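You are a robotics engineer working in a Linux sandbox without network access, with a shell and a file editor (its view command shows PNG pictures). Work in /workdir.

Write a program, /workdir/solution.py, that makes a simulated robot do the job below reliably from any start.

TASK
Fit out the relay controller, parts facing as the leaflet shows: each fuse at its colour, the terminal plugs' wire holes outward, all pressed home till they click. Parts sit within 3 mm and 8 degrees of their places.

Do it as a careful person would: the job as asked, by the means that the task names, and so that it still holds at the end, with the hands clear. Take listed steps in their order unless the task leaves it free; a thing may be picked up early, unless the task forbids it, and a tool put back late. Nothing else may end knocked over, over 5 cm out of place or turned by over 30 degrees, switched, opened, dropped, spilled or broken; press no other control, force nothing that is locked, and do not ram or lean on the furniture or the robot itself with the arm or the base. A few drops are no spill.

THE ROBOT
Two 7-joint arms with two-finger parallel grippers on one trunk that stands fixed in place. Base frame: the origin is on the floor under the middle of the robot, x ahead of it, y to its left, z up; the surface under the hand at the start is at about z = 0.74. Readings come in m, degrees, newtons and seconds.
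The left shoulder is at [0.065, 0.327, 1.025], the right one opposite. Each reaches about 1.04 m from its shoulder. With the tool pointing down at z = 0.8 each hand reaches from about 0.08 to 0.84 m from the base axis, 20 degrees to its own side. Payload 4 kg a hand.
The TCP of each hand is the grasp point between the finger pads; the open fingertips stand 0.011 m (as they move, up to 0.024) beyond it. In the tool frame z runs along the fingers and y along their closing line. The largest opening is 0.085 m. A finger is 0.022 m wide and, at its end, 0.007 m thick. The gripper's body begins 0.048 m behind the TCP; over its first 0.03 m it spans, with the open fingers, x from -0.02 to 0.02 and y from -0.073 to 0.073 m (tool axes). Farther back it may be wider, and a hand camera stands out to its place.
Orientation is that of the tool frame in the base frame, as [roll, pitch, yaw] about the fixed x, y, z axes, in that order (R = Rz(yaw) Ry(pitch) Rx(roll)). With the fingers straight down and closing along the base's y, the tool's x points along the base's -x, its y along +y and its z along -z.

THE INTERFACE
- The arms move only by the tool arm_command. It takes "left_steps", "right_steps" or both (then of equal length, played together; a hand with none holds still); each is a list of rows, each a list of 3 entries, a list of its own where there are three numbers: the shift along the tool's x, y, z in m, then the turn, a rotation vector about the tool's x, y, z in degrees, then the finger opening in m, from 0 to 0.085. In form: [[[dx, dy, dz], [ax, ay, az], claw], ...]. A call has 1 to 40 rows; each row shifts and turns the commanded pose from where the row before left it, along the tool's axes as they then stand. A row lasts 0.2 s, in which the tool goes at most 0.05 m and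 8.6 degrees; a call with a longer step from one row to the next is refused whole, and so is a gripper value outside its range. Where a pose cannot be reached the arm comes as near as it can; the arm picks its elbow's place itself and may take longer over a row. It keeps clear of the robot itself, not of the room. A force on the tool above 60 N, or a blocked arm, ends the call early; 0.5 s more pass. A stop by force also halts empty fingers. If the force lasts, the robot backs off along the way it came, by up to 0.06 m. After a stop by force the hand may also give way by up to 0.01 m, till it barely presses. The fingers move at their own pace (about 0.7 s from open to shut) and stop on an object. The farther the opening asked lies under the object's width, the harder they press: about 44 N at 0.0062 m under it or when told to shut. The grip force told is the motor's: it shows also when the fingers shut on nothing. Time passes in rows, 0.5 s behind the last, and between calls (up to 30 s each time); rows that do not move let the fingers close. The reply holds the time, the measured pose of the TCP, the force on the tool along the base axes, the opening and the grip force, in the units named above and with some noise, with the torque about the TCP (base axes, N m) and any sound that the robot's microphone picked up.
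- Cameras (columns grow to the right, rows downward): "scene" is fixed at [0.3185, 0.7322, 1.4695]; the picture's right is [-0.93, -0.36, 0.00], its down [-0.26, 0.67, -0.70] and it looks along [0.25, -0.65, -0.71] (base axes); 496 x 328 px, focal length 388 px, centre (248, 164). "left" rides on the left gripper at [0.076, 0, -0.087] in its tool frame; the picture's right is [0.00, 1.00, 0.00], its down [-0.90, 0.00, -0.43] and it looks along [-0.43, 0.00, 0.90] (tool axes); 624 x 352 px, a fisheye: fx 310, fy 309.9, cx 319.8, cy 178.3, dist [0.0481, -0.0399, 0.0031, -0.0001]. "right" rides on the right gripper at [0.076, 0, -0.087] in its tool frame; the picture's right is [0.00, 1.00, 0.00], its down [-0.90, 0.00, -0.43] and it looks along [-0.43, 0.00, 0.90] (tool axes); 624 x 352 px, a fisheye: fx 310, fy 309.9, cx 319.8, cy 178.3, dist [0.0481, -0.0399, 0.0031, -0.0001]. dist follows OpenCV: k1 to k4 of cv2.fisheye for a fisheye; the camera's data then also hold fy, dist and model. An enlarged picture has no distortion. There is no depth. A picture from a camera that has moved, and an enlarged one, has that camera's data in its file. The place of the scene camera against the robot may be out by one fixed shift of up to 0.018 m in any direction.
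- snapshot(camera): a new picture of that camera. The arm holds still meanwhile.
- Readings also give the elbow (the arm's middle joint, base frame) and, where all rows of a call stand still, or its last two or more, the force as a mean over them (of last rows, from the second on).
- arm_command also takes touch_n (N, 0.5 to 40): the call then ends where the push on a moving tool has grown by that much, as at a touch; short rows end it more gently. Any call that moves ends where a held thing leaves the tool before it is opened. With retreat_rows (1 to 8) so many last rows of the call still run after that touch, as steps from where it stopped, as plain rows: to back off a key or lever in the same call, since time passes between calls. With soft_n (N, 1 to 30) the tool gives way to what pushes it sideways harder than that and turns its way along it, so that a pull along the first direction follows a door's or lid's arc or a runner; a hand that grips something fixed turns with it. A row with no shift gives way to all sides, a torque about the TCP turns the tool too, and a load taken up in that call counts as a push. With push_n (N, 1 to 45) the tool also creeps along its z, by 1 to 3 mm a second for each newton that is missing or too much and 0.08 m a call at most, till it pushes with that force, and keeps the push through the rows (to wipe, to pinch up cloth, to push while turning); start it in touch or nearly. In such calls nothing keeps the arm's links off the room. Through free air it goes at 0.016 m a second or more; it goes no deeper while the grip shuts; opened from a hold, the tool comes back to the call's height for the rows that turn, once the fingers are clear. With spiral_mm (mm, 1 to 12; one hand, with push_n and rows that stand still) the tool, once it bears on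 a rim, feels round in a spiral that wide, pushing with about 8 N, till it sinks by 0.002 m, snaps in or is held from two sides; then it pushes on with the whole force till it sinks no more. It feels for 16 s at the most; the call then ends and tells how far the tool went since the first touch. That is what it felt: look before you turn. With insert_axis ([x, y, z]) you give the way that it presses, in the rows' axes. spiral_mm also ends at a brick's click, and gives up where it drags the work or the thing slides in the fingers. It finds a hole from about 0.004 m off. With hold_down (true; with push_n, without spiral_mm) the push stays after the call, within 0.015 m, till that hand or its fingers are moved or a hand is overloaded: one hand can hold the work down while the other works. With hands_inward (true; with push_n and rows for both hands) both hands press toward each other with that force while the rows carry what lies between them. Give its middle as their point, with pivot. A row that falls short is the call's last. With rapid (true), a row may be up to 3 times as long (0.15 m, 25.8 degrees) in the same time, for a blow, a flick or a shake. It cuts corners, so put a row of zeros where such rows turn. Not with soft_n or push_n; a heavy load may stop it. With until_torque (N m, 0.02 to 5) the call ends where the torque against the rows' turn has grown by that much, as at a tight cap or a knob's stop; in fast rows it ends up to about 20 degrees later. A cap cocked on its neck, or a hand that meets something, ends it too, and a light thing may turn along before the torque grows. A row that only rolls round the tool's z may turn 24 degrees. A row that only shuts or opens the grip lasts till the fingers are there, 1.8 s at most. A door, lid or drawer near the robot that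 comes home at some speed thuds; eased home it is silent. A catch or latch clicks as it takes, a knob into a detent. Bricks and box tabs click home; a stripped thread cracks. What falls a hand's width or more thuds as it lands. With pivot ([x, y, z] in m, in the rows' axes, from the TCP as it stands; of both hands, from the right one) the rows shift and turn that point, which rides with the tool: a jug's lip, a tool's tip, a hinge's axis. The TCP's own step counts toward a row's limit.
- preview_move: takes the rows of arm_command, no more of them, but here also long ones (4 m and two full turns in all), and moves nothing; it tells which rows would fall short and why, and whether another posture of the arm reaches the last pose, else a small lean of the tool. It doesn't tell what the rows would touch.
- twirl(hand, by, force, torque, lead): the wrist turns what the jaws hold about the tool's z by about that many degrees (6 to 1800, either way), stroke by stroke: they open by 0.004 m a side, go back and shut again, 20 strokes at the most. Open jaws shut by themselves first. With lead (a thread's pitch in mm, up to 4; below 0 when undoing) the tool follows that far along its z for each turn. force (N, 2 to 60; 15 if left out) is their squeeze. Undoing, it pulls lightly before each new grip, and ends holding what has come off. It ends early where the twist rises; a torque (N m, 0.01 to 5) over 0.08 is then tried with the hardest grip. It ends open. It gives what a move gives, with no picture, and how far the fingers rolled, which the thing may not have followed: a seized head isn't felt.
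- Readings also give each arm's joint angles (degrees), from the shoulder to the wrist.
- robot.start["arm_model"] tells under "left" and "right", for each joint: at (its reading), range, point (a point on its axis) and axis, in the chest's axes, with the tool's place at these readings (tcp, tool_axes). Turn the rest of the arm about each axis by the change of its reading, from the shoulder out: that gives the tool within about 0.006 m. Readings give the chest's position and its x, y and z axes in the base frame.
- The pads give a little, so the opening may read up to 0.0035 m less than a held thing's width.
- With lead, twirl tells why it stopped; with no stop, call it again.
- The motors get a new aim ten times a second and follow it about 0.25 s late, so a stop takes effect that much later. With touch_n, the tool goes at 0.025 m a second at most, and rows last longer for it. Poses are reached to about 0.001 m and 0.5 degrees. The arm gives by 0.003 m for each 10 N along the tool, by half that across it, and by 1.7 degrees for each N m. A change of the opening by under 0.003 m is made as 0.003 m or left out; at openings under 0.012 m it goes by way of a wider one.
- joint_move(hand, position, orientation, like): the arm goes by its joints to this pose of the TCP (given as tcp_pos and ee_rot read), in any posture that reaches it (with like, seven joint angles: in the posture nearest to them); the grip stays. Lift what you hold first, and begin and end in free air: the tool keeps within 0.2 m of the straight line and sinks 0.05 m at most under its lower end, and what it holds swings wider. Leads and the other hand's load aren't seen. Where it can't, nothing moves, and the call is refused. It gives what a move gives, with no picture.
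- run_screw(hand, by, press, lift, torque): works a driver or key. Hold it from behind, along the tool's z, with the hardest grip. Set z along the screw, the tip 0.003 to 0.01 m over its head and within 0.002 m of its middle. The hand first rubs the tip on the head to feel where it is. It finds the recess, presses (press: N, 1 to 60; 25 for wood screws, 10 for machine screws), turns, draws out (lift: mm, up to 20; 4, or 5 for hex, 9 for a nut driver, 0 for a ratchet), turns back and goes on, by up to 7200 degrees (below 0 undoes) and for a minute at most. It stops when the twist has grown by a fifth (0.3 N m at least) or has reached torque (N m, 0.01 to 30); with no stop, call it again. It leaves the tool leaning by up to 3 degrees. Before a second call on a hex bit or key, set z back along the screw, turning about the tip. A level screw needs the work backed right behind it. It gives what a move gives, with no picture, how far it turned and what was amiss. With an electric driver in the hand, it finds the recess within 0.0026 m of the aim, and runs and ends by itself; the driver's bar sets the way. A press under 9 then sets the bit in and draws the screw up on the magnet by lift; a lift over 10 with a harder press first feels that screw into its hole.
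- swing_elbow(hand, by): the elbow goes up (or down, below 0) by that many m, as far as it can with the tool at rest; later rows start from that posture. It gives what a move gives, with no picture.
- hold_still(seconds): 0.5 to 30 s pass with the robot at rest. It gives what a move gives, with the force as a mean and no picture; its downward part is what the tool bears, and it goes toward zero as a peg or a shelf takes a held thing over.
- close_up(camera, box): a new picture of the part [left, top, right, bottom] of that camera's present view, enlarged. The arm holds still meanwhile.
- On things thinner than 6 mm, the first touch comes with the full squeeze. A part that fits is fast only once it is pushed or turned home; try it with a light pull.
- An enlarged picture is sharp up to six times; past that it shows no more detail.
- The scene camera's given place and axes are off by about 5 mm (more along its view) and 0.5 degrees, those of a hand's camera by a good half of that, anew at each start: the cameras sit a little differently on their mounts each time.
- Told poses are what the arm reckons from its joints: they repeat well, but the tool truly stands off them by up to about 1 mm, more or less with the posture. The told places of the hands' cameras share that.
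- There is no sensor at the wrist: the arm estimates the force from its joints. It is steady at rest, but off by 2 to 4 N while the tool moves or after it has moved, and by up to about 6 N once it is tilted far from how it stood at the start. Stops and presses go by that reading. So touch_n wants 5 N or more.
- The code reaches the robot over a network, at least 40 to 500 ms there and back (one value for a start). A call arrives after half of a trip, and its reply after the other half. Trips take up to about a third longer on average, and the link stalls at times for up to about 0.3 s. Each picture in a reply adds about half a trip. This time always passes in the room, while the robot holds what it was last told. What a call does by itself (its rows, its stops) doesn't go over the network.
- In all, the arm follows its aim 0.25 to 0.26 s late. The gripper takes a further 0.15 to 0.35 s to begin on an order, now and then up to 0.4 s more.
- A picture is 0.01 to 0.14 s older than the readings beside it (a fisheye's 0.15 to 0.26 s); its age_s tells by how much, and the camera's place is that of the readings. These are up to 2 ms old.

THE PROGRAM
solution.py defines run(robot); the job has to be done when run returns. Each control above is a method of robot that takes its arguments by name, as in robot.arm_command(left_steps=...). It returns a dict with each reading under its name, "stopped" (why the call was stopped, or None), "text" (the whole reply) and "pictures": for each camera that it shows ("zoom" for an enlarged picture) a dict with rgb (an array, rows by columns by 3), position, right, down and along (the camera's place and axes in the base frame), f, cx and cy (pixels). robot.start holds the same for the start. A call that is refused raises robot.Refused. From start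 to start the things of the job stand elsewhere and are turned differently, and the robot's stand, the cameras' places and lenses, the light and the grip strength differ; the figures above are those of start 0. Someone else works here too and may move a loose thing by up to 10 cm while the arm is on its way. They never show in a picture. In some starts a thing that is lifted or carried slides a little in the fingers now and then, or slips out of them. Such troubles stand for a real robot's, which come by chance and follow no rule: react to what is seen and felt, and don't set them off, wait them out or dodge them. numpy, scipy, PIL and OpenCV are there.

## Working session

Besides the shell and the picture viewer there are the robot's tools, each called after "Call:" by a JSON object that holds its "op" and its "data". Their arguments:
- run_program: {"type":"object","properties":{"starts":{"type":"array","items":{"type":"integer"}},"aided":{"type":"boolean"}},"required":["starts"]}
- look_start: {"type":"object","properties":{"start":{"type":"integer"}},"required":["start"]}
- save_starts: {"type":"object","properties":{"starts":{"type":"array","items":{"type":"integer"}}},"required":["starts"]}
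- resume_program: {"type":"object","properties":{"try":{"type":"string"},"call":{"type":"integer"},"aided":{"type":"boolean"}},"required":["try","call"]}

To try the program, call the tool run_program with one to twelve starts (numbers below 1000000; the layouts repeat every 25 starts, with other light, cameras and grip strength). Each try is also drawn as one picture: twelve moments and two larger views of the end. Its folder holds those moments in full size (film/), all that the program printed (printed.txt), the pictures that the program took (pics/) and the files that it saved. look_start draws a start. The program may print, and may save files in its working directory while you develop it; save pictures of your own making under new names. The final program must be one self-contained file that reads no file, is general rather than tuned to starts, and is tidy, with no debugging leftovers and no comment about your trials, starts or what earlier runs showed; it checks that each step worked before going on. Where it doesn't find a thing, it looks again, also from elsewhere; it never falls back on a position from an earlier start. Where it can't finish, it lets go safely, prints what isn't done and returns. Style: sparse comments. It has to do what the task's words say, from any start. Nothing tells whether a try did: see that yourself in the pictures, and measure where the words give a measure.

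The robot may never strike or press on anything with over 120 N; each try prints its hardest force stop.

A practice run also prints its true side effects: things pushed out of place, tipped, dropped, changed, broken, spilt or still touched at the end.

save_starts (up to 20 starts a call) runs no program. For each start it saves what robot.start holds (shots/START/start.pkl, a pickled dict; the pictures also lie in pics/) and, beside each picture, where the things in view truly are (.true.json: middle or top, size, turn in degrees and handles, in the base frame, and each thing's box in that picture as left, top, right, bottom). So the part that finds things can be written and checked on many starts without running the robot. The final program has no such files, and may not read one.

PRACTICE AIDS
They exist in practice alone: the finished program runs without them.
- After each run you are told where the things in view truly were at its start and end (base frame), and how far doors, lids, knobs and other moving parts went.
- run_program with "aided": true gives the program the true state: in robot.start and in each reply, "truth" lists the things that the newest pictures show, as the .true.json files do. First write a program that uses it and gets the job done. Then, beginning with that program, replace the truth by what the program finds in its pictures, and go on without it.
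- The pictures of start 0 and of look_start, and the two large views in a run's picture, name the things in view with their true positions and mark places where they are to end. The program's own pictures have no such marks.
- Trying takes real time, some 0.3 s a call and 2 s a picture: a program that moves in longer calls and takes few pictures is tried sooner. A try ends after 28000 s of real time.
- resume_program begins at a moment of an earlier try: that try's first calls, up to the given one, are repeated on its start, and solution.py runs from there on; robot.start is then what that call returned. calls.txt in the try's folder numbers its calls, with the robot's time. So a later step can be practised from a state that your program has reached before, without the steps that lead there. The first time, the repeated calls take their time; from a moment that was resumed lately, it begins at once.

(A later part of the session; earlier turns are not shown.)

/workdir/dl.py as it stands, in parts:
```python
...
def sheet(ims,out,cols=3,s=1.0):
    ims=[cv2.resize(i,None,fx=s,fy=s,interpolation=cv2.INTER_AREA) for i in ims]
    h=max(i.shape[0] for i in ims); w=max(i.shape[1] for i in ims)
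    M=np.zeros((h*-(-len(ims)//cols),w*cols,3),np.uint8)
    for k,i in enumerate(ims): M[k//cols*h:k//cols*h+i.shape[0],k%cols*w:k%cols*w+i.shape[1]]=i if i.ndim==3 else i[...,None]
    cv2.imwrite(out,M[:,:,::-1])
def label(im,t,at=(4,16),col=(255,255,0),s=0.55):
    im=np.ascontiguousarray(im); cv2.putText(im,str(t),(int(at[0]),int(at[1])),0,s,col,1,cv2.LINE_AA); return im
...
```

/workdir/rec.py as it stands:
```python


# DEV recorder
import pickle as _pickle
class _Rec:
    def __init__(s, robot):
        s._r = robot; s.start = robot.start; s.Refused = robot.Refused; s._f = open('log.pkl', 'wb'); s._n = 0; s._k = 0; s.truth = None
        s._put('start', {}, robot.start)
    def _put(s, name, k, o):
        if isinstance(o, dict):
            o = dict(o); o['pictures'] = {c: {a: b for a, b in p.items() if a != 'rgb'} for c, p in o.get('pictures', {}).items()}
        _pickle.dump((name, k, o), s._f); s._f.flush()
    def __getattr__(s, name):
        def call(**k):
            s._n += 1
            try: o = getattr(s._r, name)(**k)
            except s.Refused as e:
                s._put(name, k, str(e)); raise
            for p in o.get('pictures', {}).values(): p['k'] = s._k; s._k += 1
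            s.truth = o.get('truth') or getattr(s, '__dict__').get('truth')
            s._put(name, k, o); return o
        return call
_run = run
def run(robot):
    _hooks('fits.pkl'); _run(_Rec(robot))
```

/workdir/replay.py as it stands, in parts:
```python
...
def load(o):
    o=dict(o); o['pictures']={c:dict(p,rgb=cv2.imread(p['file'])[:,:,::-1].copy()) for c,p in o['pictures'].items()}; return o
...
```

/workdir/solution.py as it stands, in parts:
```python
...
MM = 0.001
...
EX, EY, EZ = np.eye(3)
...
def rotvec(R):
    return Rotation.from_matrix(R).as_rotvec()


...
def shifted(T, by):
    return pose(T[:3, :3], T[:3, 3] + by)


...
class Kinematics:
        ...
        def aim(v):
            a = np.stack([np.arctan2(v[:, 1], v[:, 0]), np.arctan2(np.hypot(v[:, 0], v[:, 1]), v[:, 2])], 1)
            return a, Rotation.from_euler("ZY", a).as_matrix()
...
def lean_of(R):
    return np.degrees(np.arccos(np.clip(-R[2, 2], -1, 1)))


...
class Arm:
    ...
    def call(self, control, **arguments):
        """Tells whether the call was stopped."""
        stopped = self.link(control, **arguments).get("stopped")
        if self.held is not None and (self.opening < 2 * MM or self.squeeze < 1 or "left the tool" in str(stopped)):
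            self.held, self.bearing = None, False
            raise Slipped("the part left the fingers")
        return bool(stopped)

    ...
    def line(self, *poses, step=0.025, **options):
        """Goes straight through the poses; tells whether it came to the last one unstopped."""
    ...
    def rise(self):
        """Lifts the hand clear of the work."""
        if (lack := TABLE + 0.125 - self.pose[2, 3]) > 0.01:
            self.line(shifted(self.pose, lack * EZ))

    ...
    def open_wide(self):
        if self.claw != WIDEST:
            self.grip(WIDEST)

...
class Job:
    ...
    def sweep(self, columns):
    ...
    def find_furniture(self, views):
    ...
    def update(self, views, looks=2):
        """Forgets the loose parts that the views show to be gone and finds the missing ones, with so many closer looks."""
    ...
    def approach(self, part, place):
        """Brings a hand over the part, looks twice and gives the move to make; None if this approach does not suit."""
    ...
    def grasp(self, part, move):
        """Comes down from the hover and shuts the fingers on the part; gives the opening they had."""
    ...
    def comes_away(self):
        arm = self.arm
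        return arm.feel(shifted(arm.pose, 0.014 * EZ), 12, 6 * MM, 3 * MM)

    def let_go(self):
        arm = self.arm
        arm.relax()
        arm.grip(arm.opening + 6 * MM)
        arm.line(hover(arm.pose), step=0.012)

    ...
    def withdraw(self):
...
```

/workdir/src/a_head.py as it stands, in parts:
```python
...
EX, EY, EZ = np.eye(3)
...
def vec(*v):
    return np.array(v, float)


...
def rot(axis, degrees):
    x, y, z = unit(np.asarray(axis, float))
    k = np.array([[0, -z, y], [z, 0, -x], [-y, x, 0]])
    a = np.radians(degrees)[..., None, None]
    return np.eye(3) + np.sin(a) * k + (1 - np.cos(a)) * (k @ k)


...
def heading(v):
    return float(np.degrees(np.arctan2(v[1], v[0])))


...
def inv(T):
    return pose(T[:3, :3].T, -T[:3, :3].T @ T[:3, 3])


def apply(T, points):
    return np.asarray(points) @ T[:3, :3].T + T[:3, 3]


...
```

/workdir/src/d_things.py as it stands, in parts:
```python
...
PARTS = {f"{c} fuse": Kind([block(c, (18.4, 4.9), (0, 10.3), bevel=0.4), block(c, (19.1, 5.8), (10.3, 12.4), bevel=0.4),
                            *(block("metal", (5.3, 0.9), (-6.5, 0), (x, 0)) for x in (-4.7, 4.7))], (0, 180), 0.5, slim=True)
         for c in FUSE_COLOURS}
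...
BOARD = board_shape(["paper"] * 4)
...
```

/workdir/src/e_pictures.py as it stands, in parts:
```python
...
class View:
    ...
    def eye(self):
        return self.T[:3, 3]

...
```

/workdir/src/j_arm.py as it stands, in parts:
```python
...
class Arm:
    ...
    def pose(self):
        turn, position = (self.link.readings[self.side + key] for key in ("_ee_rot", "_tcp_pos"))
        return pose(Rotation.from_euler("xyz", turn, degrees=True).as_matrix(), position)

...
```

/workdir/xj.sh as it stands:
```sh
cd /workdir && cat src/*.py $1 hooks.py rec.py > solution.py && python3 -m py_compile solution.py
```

```bash
cd /workdir && cat x9.py | head -40; cat x10.py | head -40; python3 - <<'E'
import pickle
for f in ('furn_a.pkl','furn_b.pkl'):
    d=pickle.load(open(f,'rb')); print(f,type(d),list(d)[:30] if isinstance(d,dict) else len(d))
    k=list(d)[0]; print(type(d[k]), [type(x) for x in d[k]] if not isinstance(d[k],dict) else list(d[k]))
E
```

```text
def run(robot):
    global JOB
    job=JOB=Job(robot); job.survey(); rng=np.random.default_rng(5)
    for rnd in range(3):
      for place in job.places[:4]:
        try:
            part=[p for p in job.loose if p.name==place.name][0]
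            move=job.approach(part,None) or job.approach(part,None)
            job.pick(part,move); arm=job.arm
            c=apply(job.board.T,vec(rng.uniform(-.1,.06),rng.uniform(-.05,.04),0.06))
            arm.go(pose(downward(rng.uniform(-60,60),rng.uniform(0,25)),c)); n=len(job.missing())
            arm.grip(0.05); job.loose.remove(part); trace("DROPPED",place.name); arm.rise()
            job.search([c],n)
            for _ in range(6):
                mine=[p for p in job.loose if p.name==place.name]
                if not mine or mine[0].placed or not near([(job.board.T,BOARD)],mine[0].middle,0.02): break
                job.attempt(mine[0],None)
            trace("RESULT",place.name,[(p.middle,p.tries) for p in mine])
        except Exception as e:
            import traceback; trace(traceback.format_exc()[-300:]); job.withdraw(); job.survey()
    job.withdraw()


def resumed(robot, s):
    global JOB
    import pickle
    robot.start = pickle.load(open(f'/workdir/shots/{s}/start.pkl', 'rb'))
    job = JOB = Job(robot); job.link('hold_still', seconds=0.5)
    for arm in job.arms: arm.aim = arm.pose; arm.claw = 0
    return job
def run(robot):
    job=resumed(robot,4); rng=np.random.default_rng(6)
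    views=job.sweep([('left',0.1,((0.5,0),(0.62,0))),('right',-0.1,((0.62,0),(0.5,0)))]); job.find_furniture(views)
    job.missing=lambda: [] if job.loose else ['yellow fuse']; job.update(views)
    for n in range(24):
        try:
            if not job.loose: job.search([job.board.middle],0)
            part=job.loose[0]; part.misses+=1
            trace("AT",apply(inv(job.board.T),part.middle)/MM,heading((inv(job.board.T)@part.T)[:3,0])%180,tilt_of(part.T))
            move=job.approach(part,None) or job.approach(part,None)
            if isinstance(move,Shove):
                job.shove(part,move); job.arm.rise(); continue
            job.pick(part,move); arm=job.arm; T=arm.pose
            arm.slide(shifted(T,0.1*level(-T[:3,3])),T); trace("CARRIED",arm.opening/MM,arm.squeeze)
            c=apply(job.board.T,vec(rng.uniform(-.09,.02),rng.choice([.009,-.031]),0.016))
            now=T@arm.held; a=(heading(job.board.T[:3,1])+rng.uniform(-20,20)-heading(now[:3,0])+90)%180-90
            P=pose(rot(EZ,a),c)@shifted(now,-apply(now,part.shape.middle)); T=P@inv(arm.held)
            arm.go(shifted(T,0.07*EZ),[T]); arm.feel(T,8,0.01)
            arm.grip(0.03); job.loose.remove(part); arm.rise()
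            job.search([c],0)
        except Exception as e:
            trace("EXC",repr(e)); job.arm.rise()
    job.withdraw()
furn_a.pkl <class 'dict'> [25, 26, 27, 28, 29, 30, 31, 32, 33, 34, 35, 36]
<class 'tuple'> [<class 'numpy.ndarray'>, <class 'numpy.ndarray'>, <class 'list'>]
furn_b.pkl <class 'dict'> [37, 38, 39, 40, 41, 42, 43, 44, 45, 46, 47, 48]
<class 'tuple'> [<class 'numpy.ndarray'>, <class 'numpy.ndarray'>, <class 'list'>]
```

```bash
cd /workdir && cat > t62.py <<'E'
exec(open('/workdir/dl.py').read())
F={**pickle.load(open('furn_a.pkl','rb')),**pickle.load(open('furn_b.pkl','rb'))}
ims=[]
for s,name in ((10,'control module'),(14,'radio module'),(19,'radio module')):
    B=F[s+25][0]; t=[t for t in json.load(open(f'shots/{s}/pics/000_scene.true.json'))['things'] if name in t['name']][0]
    k=PARTS[name]; T=pose(rot(EZ,t['yaw'])); T[:3,3]=vec(*t['centre'])-T[:3,:3]@k.shape.middle
    L=inv(B)@T; print(s,B[:3,3],heading(B[:3,0]),'on board',L[:3,3]*1000,heading(L[:3,0]))
    im=np.full((600,600,3),255,np.uint8); c=L[:2,3]
    def px(p): return np.round((p[:,:2]-c)*[6000,-6000]+300).astype(np.int32)
    def draw(P,shape,col):
        for b in shape.boxes:
            q=np.array([[b[0,0],b[0,1],0],[b[1,0],b[0,1],0],[b[1,0],b[1,1],0],[b[0,0],b[1,1],0]]); cv2.polylines(im,[px(apply(P,q))],True,col,1)
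    draw(np.eye(4),BOARD,(0,120,0)); draw(L,k.shape,(200,0,0)); ims.append(label(im,s,col=(0,0,0)))
sheet(ims,'v/a.png',3,0.8)
E
python3 t62.py; for r in 007_start14 012_start39 012_start44 028_start19; do ls runs/$r/pics | grep -c png; done
```

```text
10 [ 0.56 -0.07  0.75] -89.91950084558582 on board [-49.34  81.69   0.85] -78.08049915416571
14 [ 0.61 -0.02  0.75] -89.96839736275338 on board [35.18  6.13  2.95] 1.96839735933779
19 [ 0.61 -0.02  0.75] -90.1546208166066 on board [60.9  28.17  0.63] -24.8453791890786
22
34
34
21
```

View /workdir/v/a.png

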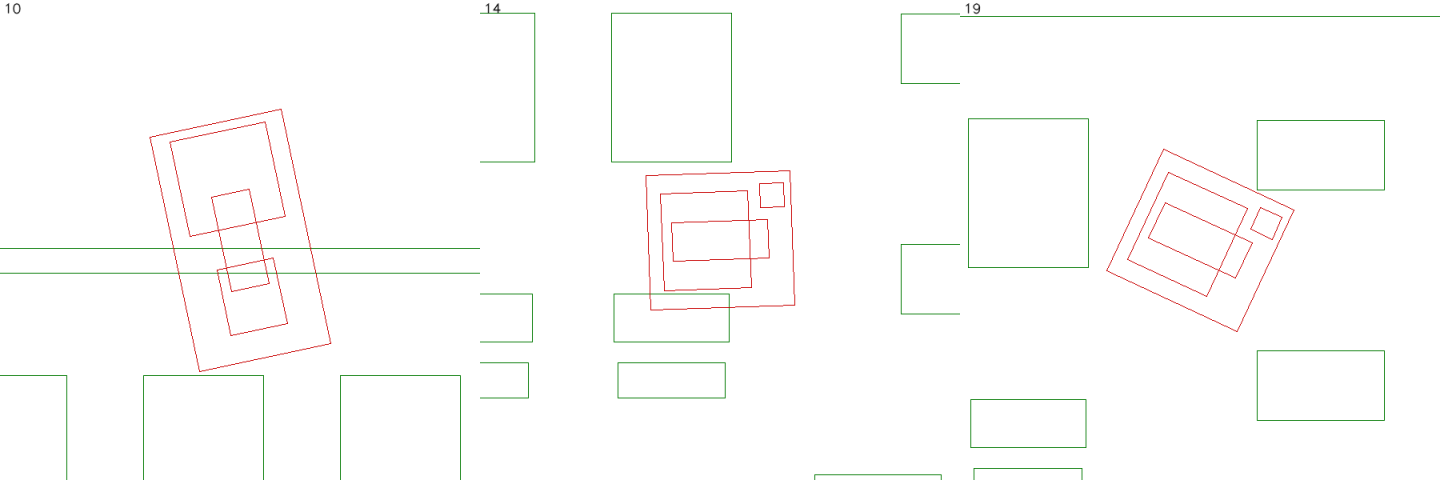

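```bash
cd /workdir && grep -n "^def run" runs/031_start10/solution.py; awk '/^def run\(robot\)/{c++} c==2' runs/031_start10/solution.py | head -24 | cut -c1-220; cat src/i_plan.py | sed -n 1,280p
```

```text
1505:def run(robot):


# ---------------------------------------------------------------- planning grips and moves

OFFSETS, DEPTHS = np.arange(-15, 15.1, 1.5) * MM, np.arange(-16, 20.1, 0.5) * MM
SLACKS = (3.2 * MM, 1.2 * MM)
EXTRA_MOVE = 3.0
Way = namedtuple("Way", "R middle width loose lopsided rough awkward weak")
Shove = namedtuple("Shove", "cost arm grip shift end")


def opening_for(width, slack):
    return width + 2 * slack + 3 * MM


def room(R, origin, offsets, width, slack, cloud):
    """How far past the origin the fingertips may go, for each offset along the tool's x; with no width they are shut."""
    half = width and opening_for(width, slack) / 2 / MM
    # From and to in x, from and to in |y|, and how far behind the fingertips: pads, bars, knuckles, links, body, camera.
    pieces = MM * np.array([(-11, 11, width / 2 / MM, half + 7.5, 0), (-7.5, 7.5, half, half + 13, 6),
                            (-20, 20, 0, half + 20, 36), (-22, 22, 0, 75, 45), (-49, 49, 0, 49, 105), (26, 112, 0, 26, 91)])
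    x, y, z = ((cloud - origin) @ R).T
    y, limit = np.abs(y), np.full(len(offsets), np.inf)
    for x0, x1, y0, y1, behind in pieces:
        low = origin[2] + np.minimum(R[2, 0] * (offsets + x0), R[2, 0] * (offsets + x1)) - abs(R[2, 1]) * y1
        limit = np.minimum(limit, (low - TABLE) / -R[2, 2] + behind)
        i = np.flatnonzero((y > y0 - slack) & (y < y1 + slack) & (z + behind < 0.03) & (x > x0 - 0.02) & (x < x1 + 0.02))
        if len(i):
            within = np.abs(x[i, None] - offsets - (x0 + x1) / 2) < (x1 - x0) / 2 + (slack if behind else 0.7 * slack)
            limit = np.minimum(limit, np.where(within, z[i, None], np.inf).min(0) + behind - 0.5 * MM)
    return limit


def cloud_about(point, solids, fine=0.04):
    """Points on the solids that a gripper at that point might meet, denser near by."""
    pieces = [np.zeros((0, 3))]
    for T, shape in near(solids, point, 0.4):
        for step, reach in ((8 * MM, 0.4), (2 * MM, fine)):
            if near([(T, shape)], point, reach):
                p, normals, _ = shape.skin(step if shape is not LEAFLET else 8 * MM)
                p = apply(T, p[normals @ T[2, :3] > -0.5])
                off = np.linalg.norm((p - point)[:, :2], axis=1)
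                pieces.append(p[(off < reach) & (p[:, 2] - TABLE > (off - 0.16) / 4)])
    return np.vstack(pieces)


def pinch(kind, R, handle, give):
    """Closing on that part of the skin: middle, width, and by offset and depth how loose and lopsided the hold is."""
    # The rounded fingertips ride up over thin blades unless they reach well past them.
    bite = 3 if kind.slim and abs(R[2, 1]) > 0.72 else 0.2
    points, normals, _ = kind.shape.skin(MM)
    x, y, z = ((points - kind.shape.middle) @ R / MM).T
    lo, hi = y[handle].min(), y[handle].max()
    across = np.clip((10.8 - np.abs(x - OFFSETS[:, None] / MM)) / 2, 0, 1)
    patches, shallowest = [], -np.inf
    facing = normals @ R[:, 1]
    for side in (handle & (y < lo + give) & (facing < -0.3), handle & (y > hi - give) & (facing > 0.3)):
        along = np.clip((DEPTHS / MM - z[side, None] - bite) / 2.5, 0, 1)
        shallowest = max(shallowest, z[side].min(initial=99) + 2.7)
        n, mx, mz, square = ((across * m)[:, side] @ along + 1e-6 for m in (1, x, z, x * x + z * z))
        patches.append((n, mx / n, mz / n, np.sqrt(np.maximum(square / n - (mx / n) ** 2 - (mz / n) ** 2, 1e-3))))
    n, px, pz, radius = np.array(patches).transpose(1, 0, 2, 3)
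    askew, off_middle = np.hypot(px[0] - px[1], pz[0] - pz[1]), np.hypot(px.mean(0), pz.mean(0))
    loose = 10 / n.min(0) + 2 / radius.min(0) + askew / 3 + off_middle / 25
    in_way = ((y < lo - 0.6) | (y > hi + 0.6)) & (np.abs(x - OFFSETS[:, None] / MM) < 12.5)
    deepest = np.minimum(np.where(in_way, z, np.inf).min(1) - 1.5, z.min() + 35)
    loose[(loose > 6) | (DEPTHS / MM < shallowest) | (DEPTHS / MM > deepest[:, None])] = np.inf
    middle = kind.shape.middle + R[:, 1] * (lo + hi) / 2 * MM
    centre = middle / MM + px.mean(0)[..., None] * R[:, 0] + pz.mean(0)[..., None] * R[:, 2]
    return middle, (hi - lo) * MM, loose, np.linalg.norm(centre[..., :2], axis=-1) / radius.min(0) / 2


@cache
def grips(kind):
    """The ways to grip a part; those across its corners or on its blades are rough and only serve to lift it aside."""
    points = kind.shape.skin(MM)[0]
    handles = [np.ones(len(points), bool), *(kind.shape.depth(points, kind.shape.boxes[[i]]) > -1e-5 for i in kind.handles)]
    choices = []
    for axis in kind.closings:
        first = -EX if axis[2] else -EZ
        choices += [(axis, rot(axis, lean) @ first, handle, 1.5 * bool(k) + 6 * kind.slim * axis[2])
                    for k, handle in enumerate(handles) for lean in range(0, 360, 10) if not k or not axis[2] and lean < 10]
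        yaws = np.arange(0, 180, 5 if kind.slim and abs(axis[1]) > 0.9 else 22.5)
        for yaw, z in product(yaws[yaws % 90 > 0], (axis, -axis)):
            y, leans = rot(axis, yaw) @ first, (0, -35, 35) if yaw % 7.5 == 0 else (0,)
            choices += [(y, rot(y, lean) @ z, handles[0], 8 + abs(lean) / 2) for lean in leans]
    ways = []
    for y, z, handle, penalty in choices:
        R = np.stack([np.cross(y, z), y, z], 1)
        rough, by_ends = penalty > 2, abs(y[0]) > 0.9
        middle, width, loose, lopsided = pinch(kind, R, handle, 3.5 if rough else 0.65)
        weak = kind.slim and by_ends
        lopsided += np.inf if rough or kind.keyed and not by_ends else 1.5 * weak
        loose, lopsided = (loose + penalty).astype(np.float32), lopsided.astype(np.float32)
        way = Way(R, middle, width, loose, lopsided, rough, penalty > 20, weak)
        ways += [way, way._replace(R=R * vec(-1, -1, 1), loose=loose[::-1], lopsided=lopsided[::-1])]
    return ways


def lean_of(R):
    return np.degrees(np.arccos(np.clip(-R[2, 2], -1, 1)))


def tilt_of(T):
    return 180 - lean_of(T)


class Stance:
    """A part at rest in some place, or in its seat, and what each grip costs there."""

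    def __init__(self, kind, T, cloud, seat=False):
        self.kind, self.T, self.cloud, self.seat = kind, T, cloud, seat
        self.costs, self.reaches = {}, {}

    def cost(self, way):
        """For each offset and depth; None if that way is out."""
        if way not in self.costs:
            R, middle, width, loose, lopsided, *_ = grips(self.kind)[way]
            R, cost = self.T[:3, :3] @ R, None
            if lean_of(R) < (52 if self.seat else 72) and abs(R[2, 1]) < (0.1 if self.seat else 0.6):
                spare = [room(R, apply(self.T, middle), OFFSETS, width, s, self.cloud)[:, None] - DEPTHS for s in SLACKS]
                wide, tight = (np.where(s > 0, 0.5 * np.exp(-np.abs(s) / (1.2 * MM)), np.inf) for s in spare)
                cost = np.minimum(wide, tight + (0.3 if self.seat else 0.8)) + (lean_of(R) / (35 if self.seat else 60)) ** 2
                cost = (cost + (loose + lopsided if self.seat else loose / 2)).astype(np.float32)
            self.costs[way] = cost if cost is not None and np.isfinite(cost).any() else None
        return self.costs[way]

    def strain(self, arm, way):
        if (arm, way) not in self.reaches:
            R, middle = grips(self.kind)[way][:2]
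            self.reaches[arm, way] = arm.strain(self.T @ pose(R, middle - 0.022 * R[:, 2]))
        return self.reaches[arm, way]


class Move:
    """One hand takes a part from one stance to another; grip is the tool's pose in the part's frame."""

    def __init__(self, cost, arm, way, source, goal):
        self.cost, self.arm, self.way, self.source, self.goal = cost, arm, way, source, goal
        R, middle, self.width, *_, self.rough, self.awkward, self.weak = grips(source.kind)[way]
        costs = source.cost(way) + goal.cost(way)
        i, k = np.unravel_index(costs.argmin(), costs.shape)
        self.tips = pose(R, middle + R @ vec(OFFSETS[i], 0, DEPTHS[k]))
        self.grip = self.tips @ pose(p=-fingertip(self.width) * EZ)
        self.shallow = apply(inv(self.tips), source.kind.hull)[:, 2].min() > -4 * MM


def best_move(source, goals, arms, surcharge, bound=np.inf):
    """The cheapest move to one of the goals, each a stance with the cost of what must follow; None if there is none."""
    ways = [way for way in range(len(grips(source.kind))) if source.cost(way) is not None]
    ways = [way for way in ways if any(np.isfinite(source.strain(arm, way)) for arm in arms)]
    options = [((source.cost(way) + goal.cost(way)).min() + rest, way, goal)
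               for goal, rest in goals if rest < bound for way in ways if goal.cost(way) is not None]
    best = None
    for cost, way, goal in sorted(options, key=lambda option: option[0]):
        if cost >= bound:
            break
        for arm in arms:
            total = cost + source.strain(arm, way) + surcharge(arm, source.T[:3, :3] @ grips(source.kind)[way].R)
            if total < bound and (total := total + goal.strain(arm, way)) < bound:
                bound, best = total, (arm, way, source, goal)
    return best and Move(bound, *best)


def free_spots(solids, wish, count):
    """Bare places on the table within reach of both hands, near the wished one."""
    spots = grid(np.arange(0.34, 0.53, 0.02), np.arange(-0.3, 0.27, 0.02), [TABLE]).reshape(-1, 3)
    taken = np.vstack([apply(T, shape.skin(8 * MM)[0])[:, :2] for T, shape in solids])
    clear = KDTree(taken).query(spots[:, :2])[0]
    cost = np.where(clear > 0.045, np.linalg.norm(spots - wish, axis=1) - 6 * np.minimum(clear, 0.08), np.inf)
    chosen = []
    while len(chosen) < count and np.isfinite(cost.min()):
        chosen.append(spots[cost.argmin()])
        cost[np.linalg.norm(spots - chosen[-1], axis=1) < 0.12] = np.inf
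    return chosen


def table_stances(kind, ups, spots, solids):
    stances = []
    for spot in spots:
        cloud = cloud_about(spot, solids)
        for R in (rot(EZ, yaw) @ toward(up, EZ) for up in ups for yaw in range(0, 360, 30)):
            low = vec(*(R @ kind.shape.middle)[:2], (kind.hull @ R[2]).min())
            stances.append(Stance(kind, pose(R, spot - low), cloud))
    return stances


def plan(kind, T, home, solids, arms, surcharge):
    """The first move on the cheapest way home, if need be by way of other rests on the table; with no home, just aside."""
    source = Stance(kind, T, cloud_about(apply(T, kind.shape.middle), solids))
    seats = []
    if home is not None:
        cloud = cloud_about(home[:3, 3], solids)
        seats = [(Stance(kind, home @ S, cloud, True), 0) for S in kind.turns[::len(kind.turns) // 12 + 1]]
    best = best_move(source, seats, arms, surcharge)
    if best and best.cost < EXTRA_MOVE + 3 + 1.5 * best.weak:
        return best
    spots = free_spots(solids, vec(0.42, (T[1, 3] + (T if home is None else home)[1, 3]) / 2, TABLE), 2)
    standing = [(s, EXTRA_MOVE + 2.5) for s in table_stances(kind, [] if kind.slim else [EZ], spots, solids)]
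    best = best_move(source, standing, arms, surcharge, best.cost if best else np.inf) or best
    if best and best.cost < 2 * EXTRA_MOVE + 7:
        return best
    ups = []
    for up in sorted(kind.rests[1:], key=lambda up: -up @ T[2, :3]):
        if up[2] > min(T[2, 2], 0) - 0.3 and not any(apply(S, up) @ other > 0.99 for other in ups for S in kind.turns):
            ups.append(up)
    lying = []
    for stance in table_stances(kind, ups, spots, solids):
        if best_move(source, [(stance, 0)], arms, surcharge):
            onward = best_move(stance, seats + standing, arms, lambda *_: 0)
            lying.append((stance, EXTRA_MOVE + (onward.cost if onward else 30 - 10 * stance.T[2, 2])))
    return best_move(source, lying, arms, surcharge, best.cost if best else np.inf) or best


def stroke(kind, T, R, start, way, solids, cloud):
    """The shut fingertips go on while they and the part have room; gives their travel, its pose and how deep it jams."""
    step, jams = 1.5 * MM * way, []
    for count in range(120):
        at = start + count * step
        if count % 2 == 0 and room(R, at, np.zeros(1), 0, SLACKS[1], cloud)[0] < 0:
            return
        middle, points = apply(T, kind.shape.middle), apply(T, kind.shape.skin(1.5 * MM)[0])
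        x, y, z = ((points - at) @ R).T
        met = (np.abs(x) < 11 * MM) & (np.abs(y) < 6.5 * MM) & (z < 0)
        if met.any():
            if z[met].min() > -2.5 * MM:
                return
            levers = (points[met] - middle) * (EX + EY)
            ahead = levers @ R[:, 1] * np.sign(way @ R[:, 1])
            lever = min(levers[ahead < ahead.min() + 0.4 * MM], key=lambda lever: abs(np.cross(lever, way)[2]))
            spin = np.cross(lever, step) / (lever @ lever + (1.5 * kind.shape.reach) ** 2)
            T = pose(rot(EZ, np.degrees(spin[2])), middle + step - np.cross(spin, lever)) @ shifted(T, -middle)
        if count % 4 == 0:
            jams.append(sunk(points[points[:, 2] > min(at[2], middle[2])], solids).max(initial=0))
            if jams[-1] > jams[0] + 2.5 * MM:
                return
            yield at - start, T, max(jams) - jams[0]


def ease(kind, T, solids, arms, lean):
    """How readily a part lying so can be taken by a hand with about that lean, 7.5 at best."""
    stance, skin = Stance(kind, T, cloud_about(apply(T, kind.shape.middle), solids)), apply(T, kind.hull)
    pointing = downward(0, lean)[:, 2] @ T[:3, :3]
    holds = [hold for way, hold in enumerate(grips(kind)) if pointing @ hold.R[:, 2] > 0.95 and stance.cost(way) is not None
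             and any(np.isfinite(stance.strain(arm, way)) for arm in arms)]
    walls = stance.cloud[stance.cloud[:, 2] > skin[:, 2].min() + 2 * MM, :2]
    elbow_room = KDTree(skin[:, :2]).query(walls)[0].min(initial=0.012) / 0.012
    return 0.6 * min(len(holds), 6) + 1.2 * min(sum(not hold.rough for hold in holds), 2) + 1.5 * elbow_room


def best_shove(kind, T, solids, arms, surcharge, lean):
    """A stroke of the shut fingertips that shoves a part to where grips fit; None if there is no room for one."""
    middle, skin = apply(T, kind.shape.middle), apply(T, kind.shape.skin(1.5 * MM)[0])
    origin = vec(*middle[:2], max(skin[:, 2].min() + (1.2 + lean / 5) * MM, skin[:, 2].max() - 6 * MM))
    cloud, strokes = cloud_about(middle, solids, 0.2), []
    for R, slant in product((downward(yaw, lean) for yaw in range(0, 360, 15)), (0, -15, 15)):
        efforts = {arm: arm.strain(pose(R, middle + 0.022 * EZ)) + surcharge(arm, R) for arm in arms}
        arm, way = min(efforts, key=efforts.get), rot(EZ, slant) @ R[:, 1]
        for way in (way, -way) if np.isfinite(efforts[arm]) else ():
            behind = origin - (9 * MM - ((skin - middle) @ R[:, 1] * np.sign(way @ R[:, 1])).min()) * way
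            rooms = [room(R, behind + far * way, OFFSETS, 0, SLACKS[1], cloud) for far in (0, 0.012)]
            offsets = OFFSETS[np.minimum(*rooms) > 0]
            for offset in {offsets[np.abs(offsets - wish * MM).argmin()] for wish in (0, -4.5, 4.5) if len(offsets)}:
                start = behind + offset * R[:, 0]
                grip, course = inv(T) @ pose(R, start + fingertip(0) * EZ), stroke(kind, T, R, start, way, solids, cloud)
                strokes.append((efforts[arm] + 0.4 * max(abs(offset) / MM - 3, 0), arm, grip, islice(course, 2, None)))
    strokes, best, eases, rounds = sorted(strokes, key=lambda s: s[0]), Shove(np.inf, *[None] * 4), {}, 9
    while strokes and rounds and best.cost > -4:
        rounds -= best.cost < 0
        for effort, arm, grip, course in list(strokes):
            if (reached := next(course, None)) is None or effort / 2 + 2 * reached[2] / MM - 5.5 > best.cost - 0.2:
                strokes = [s for s in strokes if s[3] is not course]
                continue
            shift, end, jam = reached
            outcome = tuple(np.rint(np.r_[(end - T)[:2, 3] / (3 * MM), rotvec(end[:3, :3] @ T[:3, :3].T)[2] * 6]))
            if outcome not in eases:
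                eases[outcome] = ease(kind, end, solids, arms, lean) + min(gap(end, T)[0] / 0.03, 1)
            if (cost := effort / 2 + 2 * jam / MM + 3 - eases[outcome]) < best.cost - 0.2:
                best = Shove(cost, arm, grip, shift, end)
    return best if best.arm else None
```

```bash
cd /workdir && ls runs/031_start10; head -c 600 runs/031_start10/calls.txt | tr '\n' ';'; python3 - <<'E'
exec(open('/workdir/dl.py').read())
import glob
for f in glob.glob('x*.py'):
    s=open(f).read()
    if "'side'" in s: print(f); print(s[-1800:])
E
```

```text
calls.txt
film
film.png
pics
printed.txt
solution.py
1 13.8 s joint_move;2 16.2 s joint_move;3 18.1 s arm_command;4 19.4 s hold_still;5 19.7 s close_up;6 21.4 s arm_command;7 22.6 s hold_still;8 22.9 s close_up;9 23.3 s close_up;10 23.7 s close_up;11 26.2 s joint_move;12 27.5 s hold_still;13 27.8 s close_up;14 28.2 s close_up;15 29.8 s joint_move;16 31.1 s hold_still;17 31.4 s close_up;18 31.8 s close_up;19 36.6 s joint_move;20 39.0 s joint_move;21 40.6 s arm_command;22 41.8 s hold_still;23 42.1 s close_up;24 43.8 s arm_command;25 45.0 s hold_still;26 45.3 s close_up;27 45.8 s close_up;28 46.2 s close_up;29 49.3 s joint_move;30 50.5 s hold_stillx8.py
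def run(robot):
    link,arm,tr=bare(robot,'right'); T0=arm.pose
    def show(w): print(w,round(link.readings['time']),((arm.pose[:3,3]-T0[:3,3])/MM).round(1),np.degrees(rotvec(T0[:3,:3].T@arm.pose[:3,:3])).round(1),link.readings['right_force'],round(arm.opening*1000,1),tr('control'))
    Z=[([0,0,0],[0,0,0])]
    arm.play(Z*30,push_n=35,insert_axis=(T0[:3,:3].T@vec(1,0,0)).tolist(),hold_down=True); show('side')
    for k in range(8):
        arm.call('hold_still',seconds=30); show(k)
```

```bash
cd /workdir && head -30 x8.py | cut -c1-200; cat xb.py | cut -c1-200; cat hooks.py | head -30 | cut -c1-200; grep -n "def near" -A8 src/*.py | head -14
```

```text
def run(robot):
    link,arm,tr=bare(robot,'right'); T0=arm.pose
    def show(w): print(w,round(link.readings['time']),((arm.pose[:3,3]-T0[:3,3])/MM).round(1),np.degrees(rotvec(T0[:3,:3].T@arm.pose[:3,:3])).round(1),link.readings['right_force'],round(arm.opening*10
    Z=[([0,0,0],[0,0,0])]
    arm.play(Z*30,push_n=35,insert_axis=(T0[:3,:3].T@vec(1,0,0)).tolist(),hold_down=True); show('side')
    for k in range(8):
        arm.call('hold_still',seconds=30); show(k)
def trace(*w): pass
def bare(robot,side,claw=0.0):
    link=Link(robot); arm=Arm.__new__(Arm); arm.link=link; arm.side=side; arm.claw=claw; arm.held=None; arm.bearing=False; arm.aim=arm.pose
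    arm.kin=type('K',(),{'shoulder':vec(0.065,0.327*(1 if side=='left' else -1),1.025)})
    def tr(name):
        r=link('close_up',camera=side,box=[200,100,440,340]); t=[t for t in r['truth'] if name in t['name'] and 'holder' not in t['name']]
        return t and (t[0]['centre'],t[0]['yaw'],t[0]['tilt'])
    return link,arm,tr
def _hooks(path):
    import pickle
    f=open(path,'wb')
    def put(job,part,**k):
        k.update(name=part.name,t=job.link.readings['time'],things=[(t.name if t.name!='rack' else RACKS.index(t.shape),t.T) for t in job.things(part)]); pickle.dump(k,f); f.flush()
    vi=View.__init__
    def init(self,picture,*a):
        vi(self,picture,*a); self.rec=dict(pic={x:y for x,y in picture.items() if x!='rgb'},args=[np.copy(x) for x in a],truth=JOB.link.robot.truth); JOB.last=self
    View.__init__=init
    ch,lo,sh,gr=Job.check_hold,Job.locate,Job.shown_on_board,Job.grasp
    def check_hold(job,part,view,*a):
        held=job.arm.held
        try: return ch(job,part,view,*a)
        finally: put(job,part,what='held',held=held,new=job.arm.held,view=view.rec)
    def locate(job,part,sights,*a):
        T=part.T
        try: return lo(job,part,sights,*a)
        finally: put(job,part,what='locate',T=T,new=part.T,placed=part.placed,views=[s.view.rec for s in sights])
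    def shown(job,part,*a):
        try: return sh(job,part,*a)
        finally: put(job,part,what='shown',new=part.T,view=JOB.last.rec)
    def grasp(job,part,move):
        put(job,part,what='grasp',new=part.T,tips=move.tips,width=move.width,way=move.way,view=JOB.last.rec); return gr(job,part,move)
    Job.check_hold,Job.locate,Job.shown_on_board,Job.grasp=check_hold,locate,shown,grasp
src/h_parts.py:5:def near(solids, point, reach):
src/h_parts.py-6-    def within(T, shape):
src/h_parts.py-7-        local = apply(inv(T), point)
src/h_parts.py-8-        return np.linalg.norm(local - np.clip(local, shape.lo, shape.hi)) < reach
src/h_parts.py-9-    return [solid for solid in solids if within(*solid)]
src/h_parts.py-10-
src/h_parts.py-11-
src/h_parts.py-12-def screens_of(solids):
src/h_parts.py-13-    return [(T, shape.cores) for T, shape in solids]
```

```bash
cd /workdir && rm -rf src_v5 && cp -r src src_v5 && cp solution.py solution_v5_clean.py && cat > x13.py <<'E'


def run(robot):
    global JOB
    JOB=job=Job(robot); link=job.link
    views=job.sweep([('left',0.1,((0.5,0),(0.62,0))),('right',-0.1,((0.69,15),(0.5,0)))]); job.find_furniture(views)
    job.missing=lambda: [] if job.loose else ['control module']; job.update(views)
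    def show(w,T0):
        arm=job.arm; s=arm.side
        r=link('close_up',camera=s,box=[200,100,440,340]); t=[t for t in r.get('truth',[]) if 'control m' in t['name']]
        print(w,round(link.readings['time']),((arm.pose[:3,3]-T0[:3,3])/MM).round(1),((arm.aim[:3,3]-T0[:3,3])/MM).round(1),np.degrees(rotvec(arm.pose[:3,:3]@T0[:3,:3].T)).round(1),link.readings[s+'_force'],round(arm.opening/MM,1),[(x['centre'],x['yaw'],x['tilt']) for x in t],flush=True)
    for rnd in range(4):
      try:
        part=job.loose[0]
        move=job.approach(part,None) or job.approach(part,None)
        job.grasp(part,move); arm=job.arm; T0=arm.pose
        print('grip',arm.side,lean_of(T0),move.width,T0[:3,1].round(2),arm.squeeze)
        if job.comes_away():
            show('FREE',T0); break
        arm.line(T0,step=3*MM); show('back',T0)
        out=EX
        for k in range(5):
            for i in range(6):
                f=-vec(*link.readings[arm.side+'_force'])@out
                if f>26 or (arm.aim-T0)[:3,3]@out>0.03: break
                arm.bearing=True; A=shifted(arm.aim,out*min((30-f)*0.25*MM,4*MM)); arm.line(A,A,step=2*MM); arm.bearing=True
                if k==0: show('  load',T0)
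            arm.call('hold_still',seconds=15); show(k,T0)
        job.let_go(); arm.rise(); show('off',T0)
      except Trouble as e:
        print('EXC',repr(e)); job.arm.open_wide(); job.arm.rise()
    job.withdraw()
E
bash xj.sh x13.py
```

```text
(no output)
```

Call:
{"op": "run_program", "data": {"starts": [10], "aided": true}}

```text
start 10: the program crashed; ended at 76 s after 31 calls; force stops 0; side effects: none; picture: runs/051_start10/film.png
truly, at the start (base frame, m): red fuse middle [0.628, 0.152, 0.742], turned -142.0 degrees; blue fuse middle [0.58, 0.277, 0.754], turned -90.0 degrees; yellow fuse middle [0.438, 0.026, 0.742], turned 167.0 degrees; green fuse middle [0.58, 0.229, 0.754], turned -90.0 degrees; green terminal plug middle [0.617, 0.343, 0.746], turned -148.0 degrees; green terminal plug middle [0.444, 0.287, 0.746], turned -26.0 degrees; green terminal plug middle [0.383, 0.077, 0.746], turned -85.0 degrees; green terminal plug middle [0.454, 0.098, 0.746], turned 149.0 degrees; blue display module middle [0.431, -0.341, 0.749], turned 129.0 degrees; purple control module middle [0.641, -0.02, 0.754], turned -168.0 degrees; red radio module middle [0.635, -0.45, 0.754], turned 76.0 degrees; white knob middle [0.418, -0.113, 0.748], turned 139.0 degrees; orange relay middle [0.777, 0.308, 0.75], turned 113.0 degrees; orange relay middle [0.665, 0.229, 0.765], turned -90.0 degrees; orange relay middle [0.77, 0.176, 0.75], turned 4.0 degrees; orange relay middle [0.713, 0.133, 0.75], turned -108.0 degrees
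truly, at the end (base frame, m): red fuse middle [0.628, 0.152, 0.742], turned -142.0 degrees; blue fuse middle [0.58, 0.277, 0.754], turned -90.0 degrees; yellow fuse middle [0.438, 0.026, 0.742], turned 167.0 degrees; green fuse middle [0.58, 0.229, 0.754], turned -90.0 degrees; green terminal plug middle [0.617, 0.343, 0.746], turned -148.0 degrees; green terminal plug middle [0.444, 0.287, 0.746], turned -26.0 degrees; green terminal plug middle [0.383, 0.077, 0.746], turned -85.0 degrees; green terminal plug middle [0.454, 0.098, 0.746], turned 149.0 degrees; blue display module middle [0.431, -0.341, 0.749], turned 129.0 degrees; purple control module middle [0.641, -0.02, 0.754], turned -168.0 degrees; red radio module middle [0.635, -0.45, 0.754], turned 76.0 degrees; white knob middle [0.418, -0.113, 0.748], turned 139.0 degrees; orange relay middle [0.777, 0.308, 0.75], turned 113.0 degrees; orange relay middle [0.665, 0.229, 0.765], turned -90.0 degrees; orange relay middle [0.77, 0.176, 0.75], turned 4.0 degrees; orange relay middle [0.713, 0.133, 0.75], turned -108.0 degrees
EXC Trouble('the control module is not where it was')
Traceback (most recent call last):
  File "solution.py", line 2353, in run
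    _hooks('fits.pkl'); _run(_Rec(robot))
                        ~~~~^^^^^^^^^^^^^
  File "solution.py", line 2286, in run
    part=job.loose[0]
         ~~~~~~~~~^^^
IndexError: list index out of range
```

```bash
cd /workdir && cat runs/051_start10/trace.txt | cut -c1-200; grep -n "control" runs/049_start60/trace.txt | cut -c1-170 | head -20
```

```text
  22.4 camera left [-4.38  1.12  3.6 ] 0.39
  54.5 camera right [-0.2   0.12 -1.14] 0.49
  59.1 board match 0.66
  59.1    found control module [ 0.64 -0.02  0.76] err [-1.5  2.8  6.8] tilt 9/1 yaw -170/-168.0
  59.1 control module -> table 0 right [ 0.64 -0.02  0.76] tilt 9 lean 4>10 w 28 cost 6.2  
  75.6  locate 0.68 6.31 9.67 err [ 2.6 -2.   7. ] tilt 0/1 yaw -168/-168.0
  75.6  locate again 0.73 err [ 2.6 -2.   7. ] tilt 0/1 yaw -168/-168.0
14:  69.1    found control module [ 0.64 -0.02  0.76] 
21:  69.1 control module -> table 0 right [ 0.64 -0.02  0.76] tilt 6 lean 6>0 w 28 cost 6.1  
26: 123.4 TROUBLE Trouble the fingers did not close on the control module
28: 137.3 control module -> table 0 right [ 0.64 -0.02  0.76] tilt 0 lean 0>0 w 28 cost 6.2  
33: 162.8 TROUBLE Trouble the fingers did not close on the control module
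35: 177.7 control module -> table 0 left [ 0.64 -0.02  0.76] tilt 8 lean 2>10 w 28 cost 6.6  
41: 215.0 TROUBLE Trouble the fingers did not close on the control module
43: 230.1 control module -> table 0 left [ 0.64 -0.02  0.76] tilt 2 lean 2>0 w 28 cost 6.1  
262: 901.7 control module -> table 0 right [ 0.64 -0.02  0.76] tilt 9 lean 15>10 w 50 cost 7.2  
265: 920.0 control module -> table 0 left [ 0.64 -0.02  0.76] tilt 17 lean 26>20 w 50 cost 7.7  
268: 929.4 control module -> table 0 left [ 0.64 -0.02  0.76] tilt 8 lean 25>30 w 28 cost 6.9  
274: 978.9 TROUBLE Resisted the control module does not come away
420:1519.4    found control module [ 0.63 -0.01  0.76] 
422:1519.4 control module -> table 0 right [ 0.63 -0.01  0.76] tilt 3 lean 3>0 w 20 cost 7.8  
426:1538.7 control module -> table 0 right [ 0.64 -0.02  0.76] tilt 12 lean 4>10 w 28 cost 9.2  
432:1585.3 TROUBLE Trouble the fingers did not close on the control module
434:1599.0 control module -> seat right [ 0.64 -0.02  0.76] tilt 2 lean 2>0 w 28 cost 4.1  
438:1622.7 TROUBLE Resisted the control module does not come away
440:1628.1 control module -> seat right [ 0.64 -0.02  0.75] tilt 0 lean 0>0 w 20 cost 4.6  
445:1654.0 TROUBLE Trouble the control module is not where it was
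```

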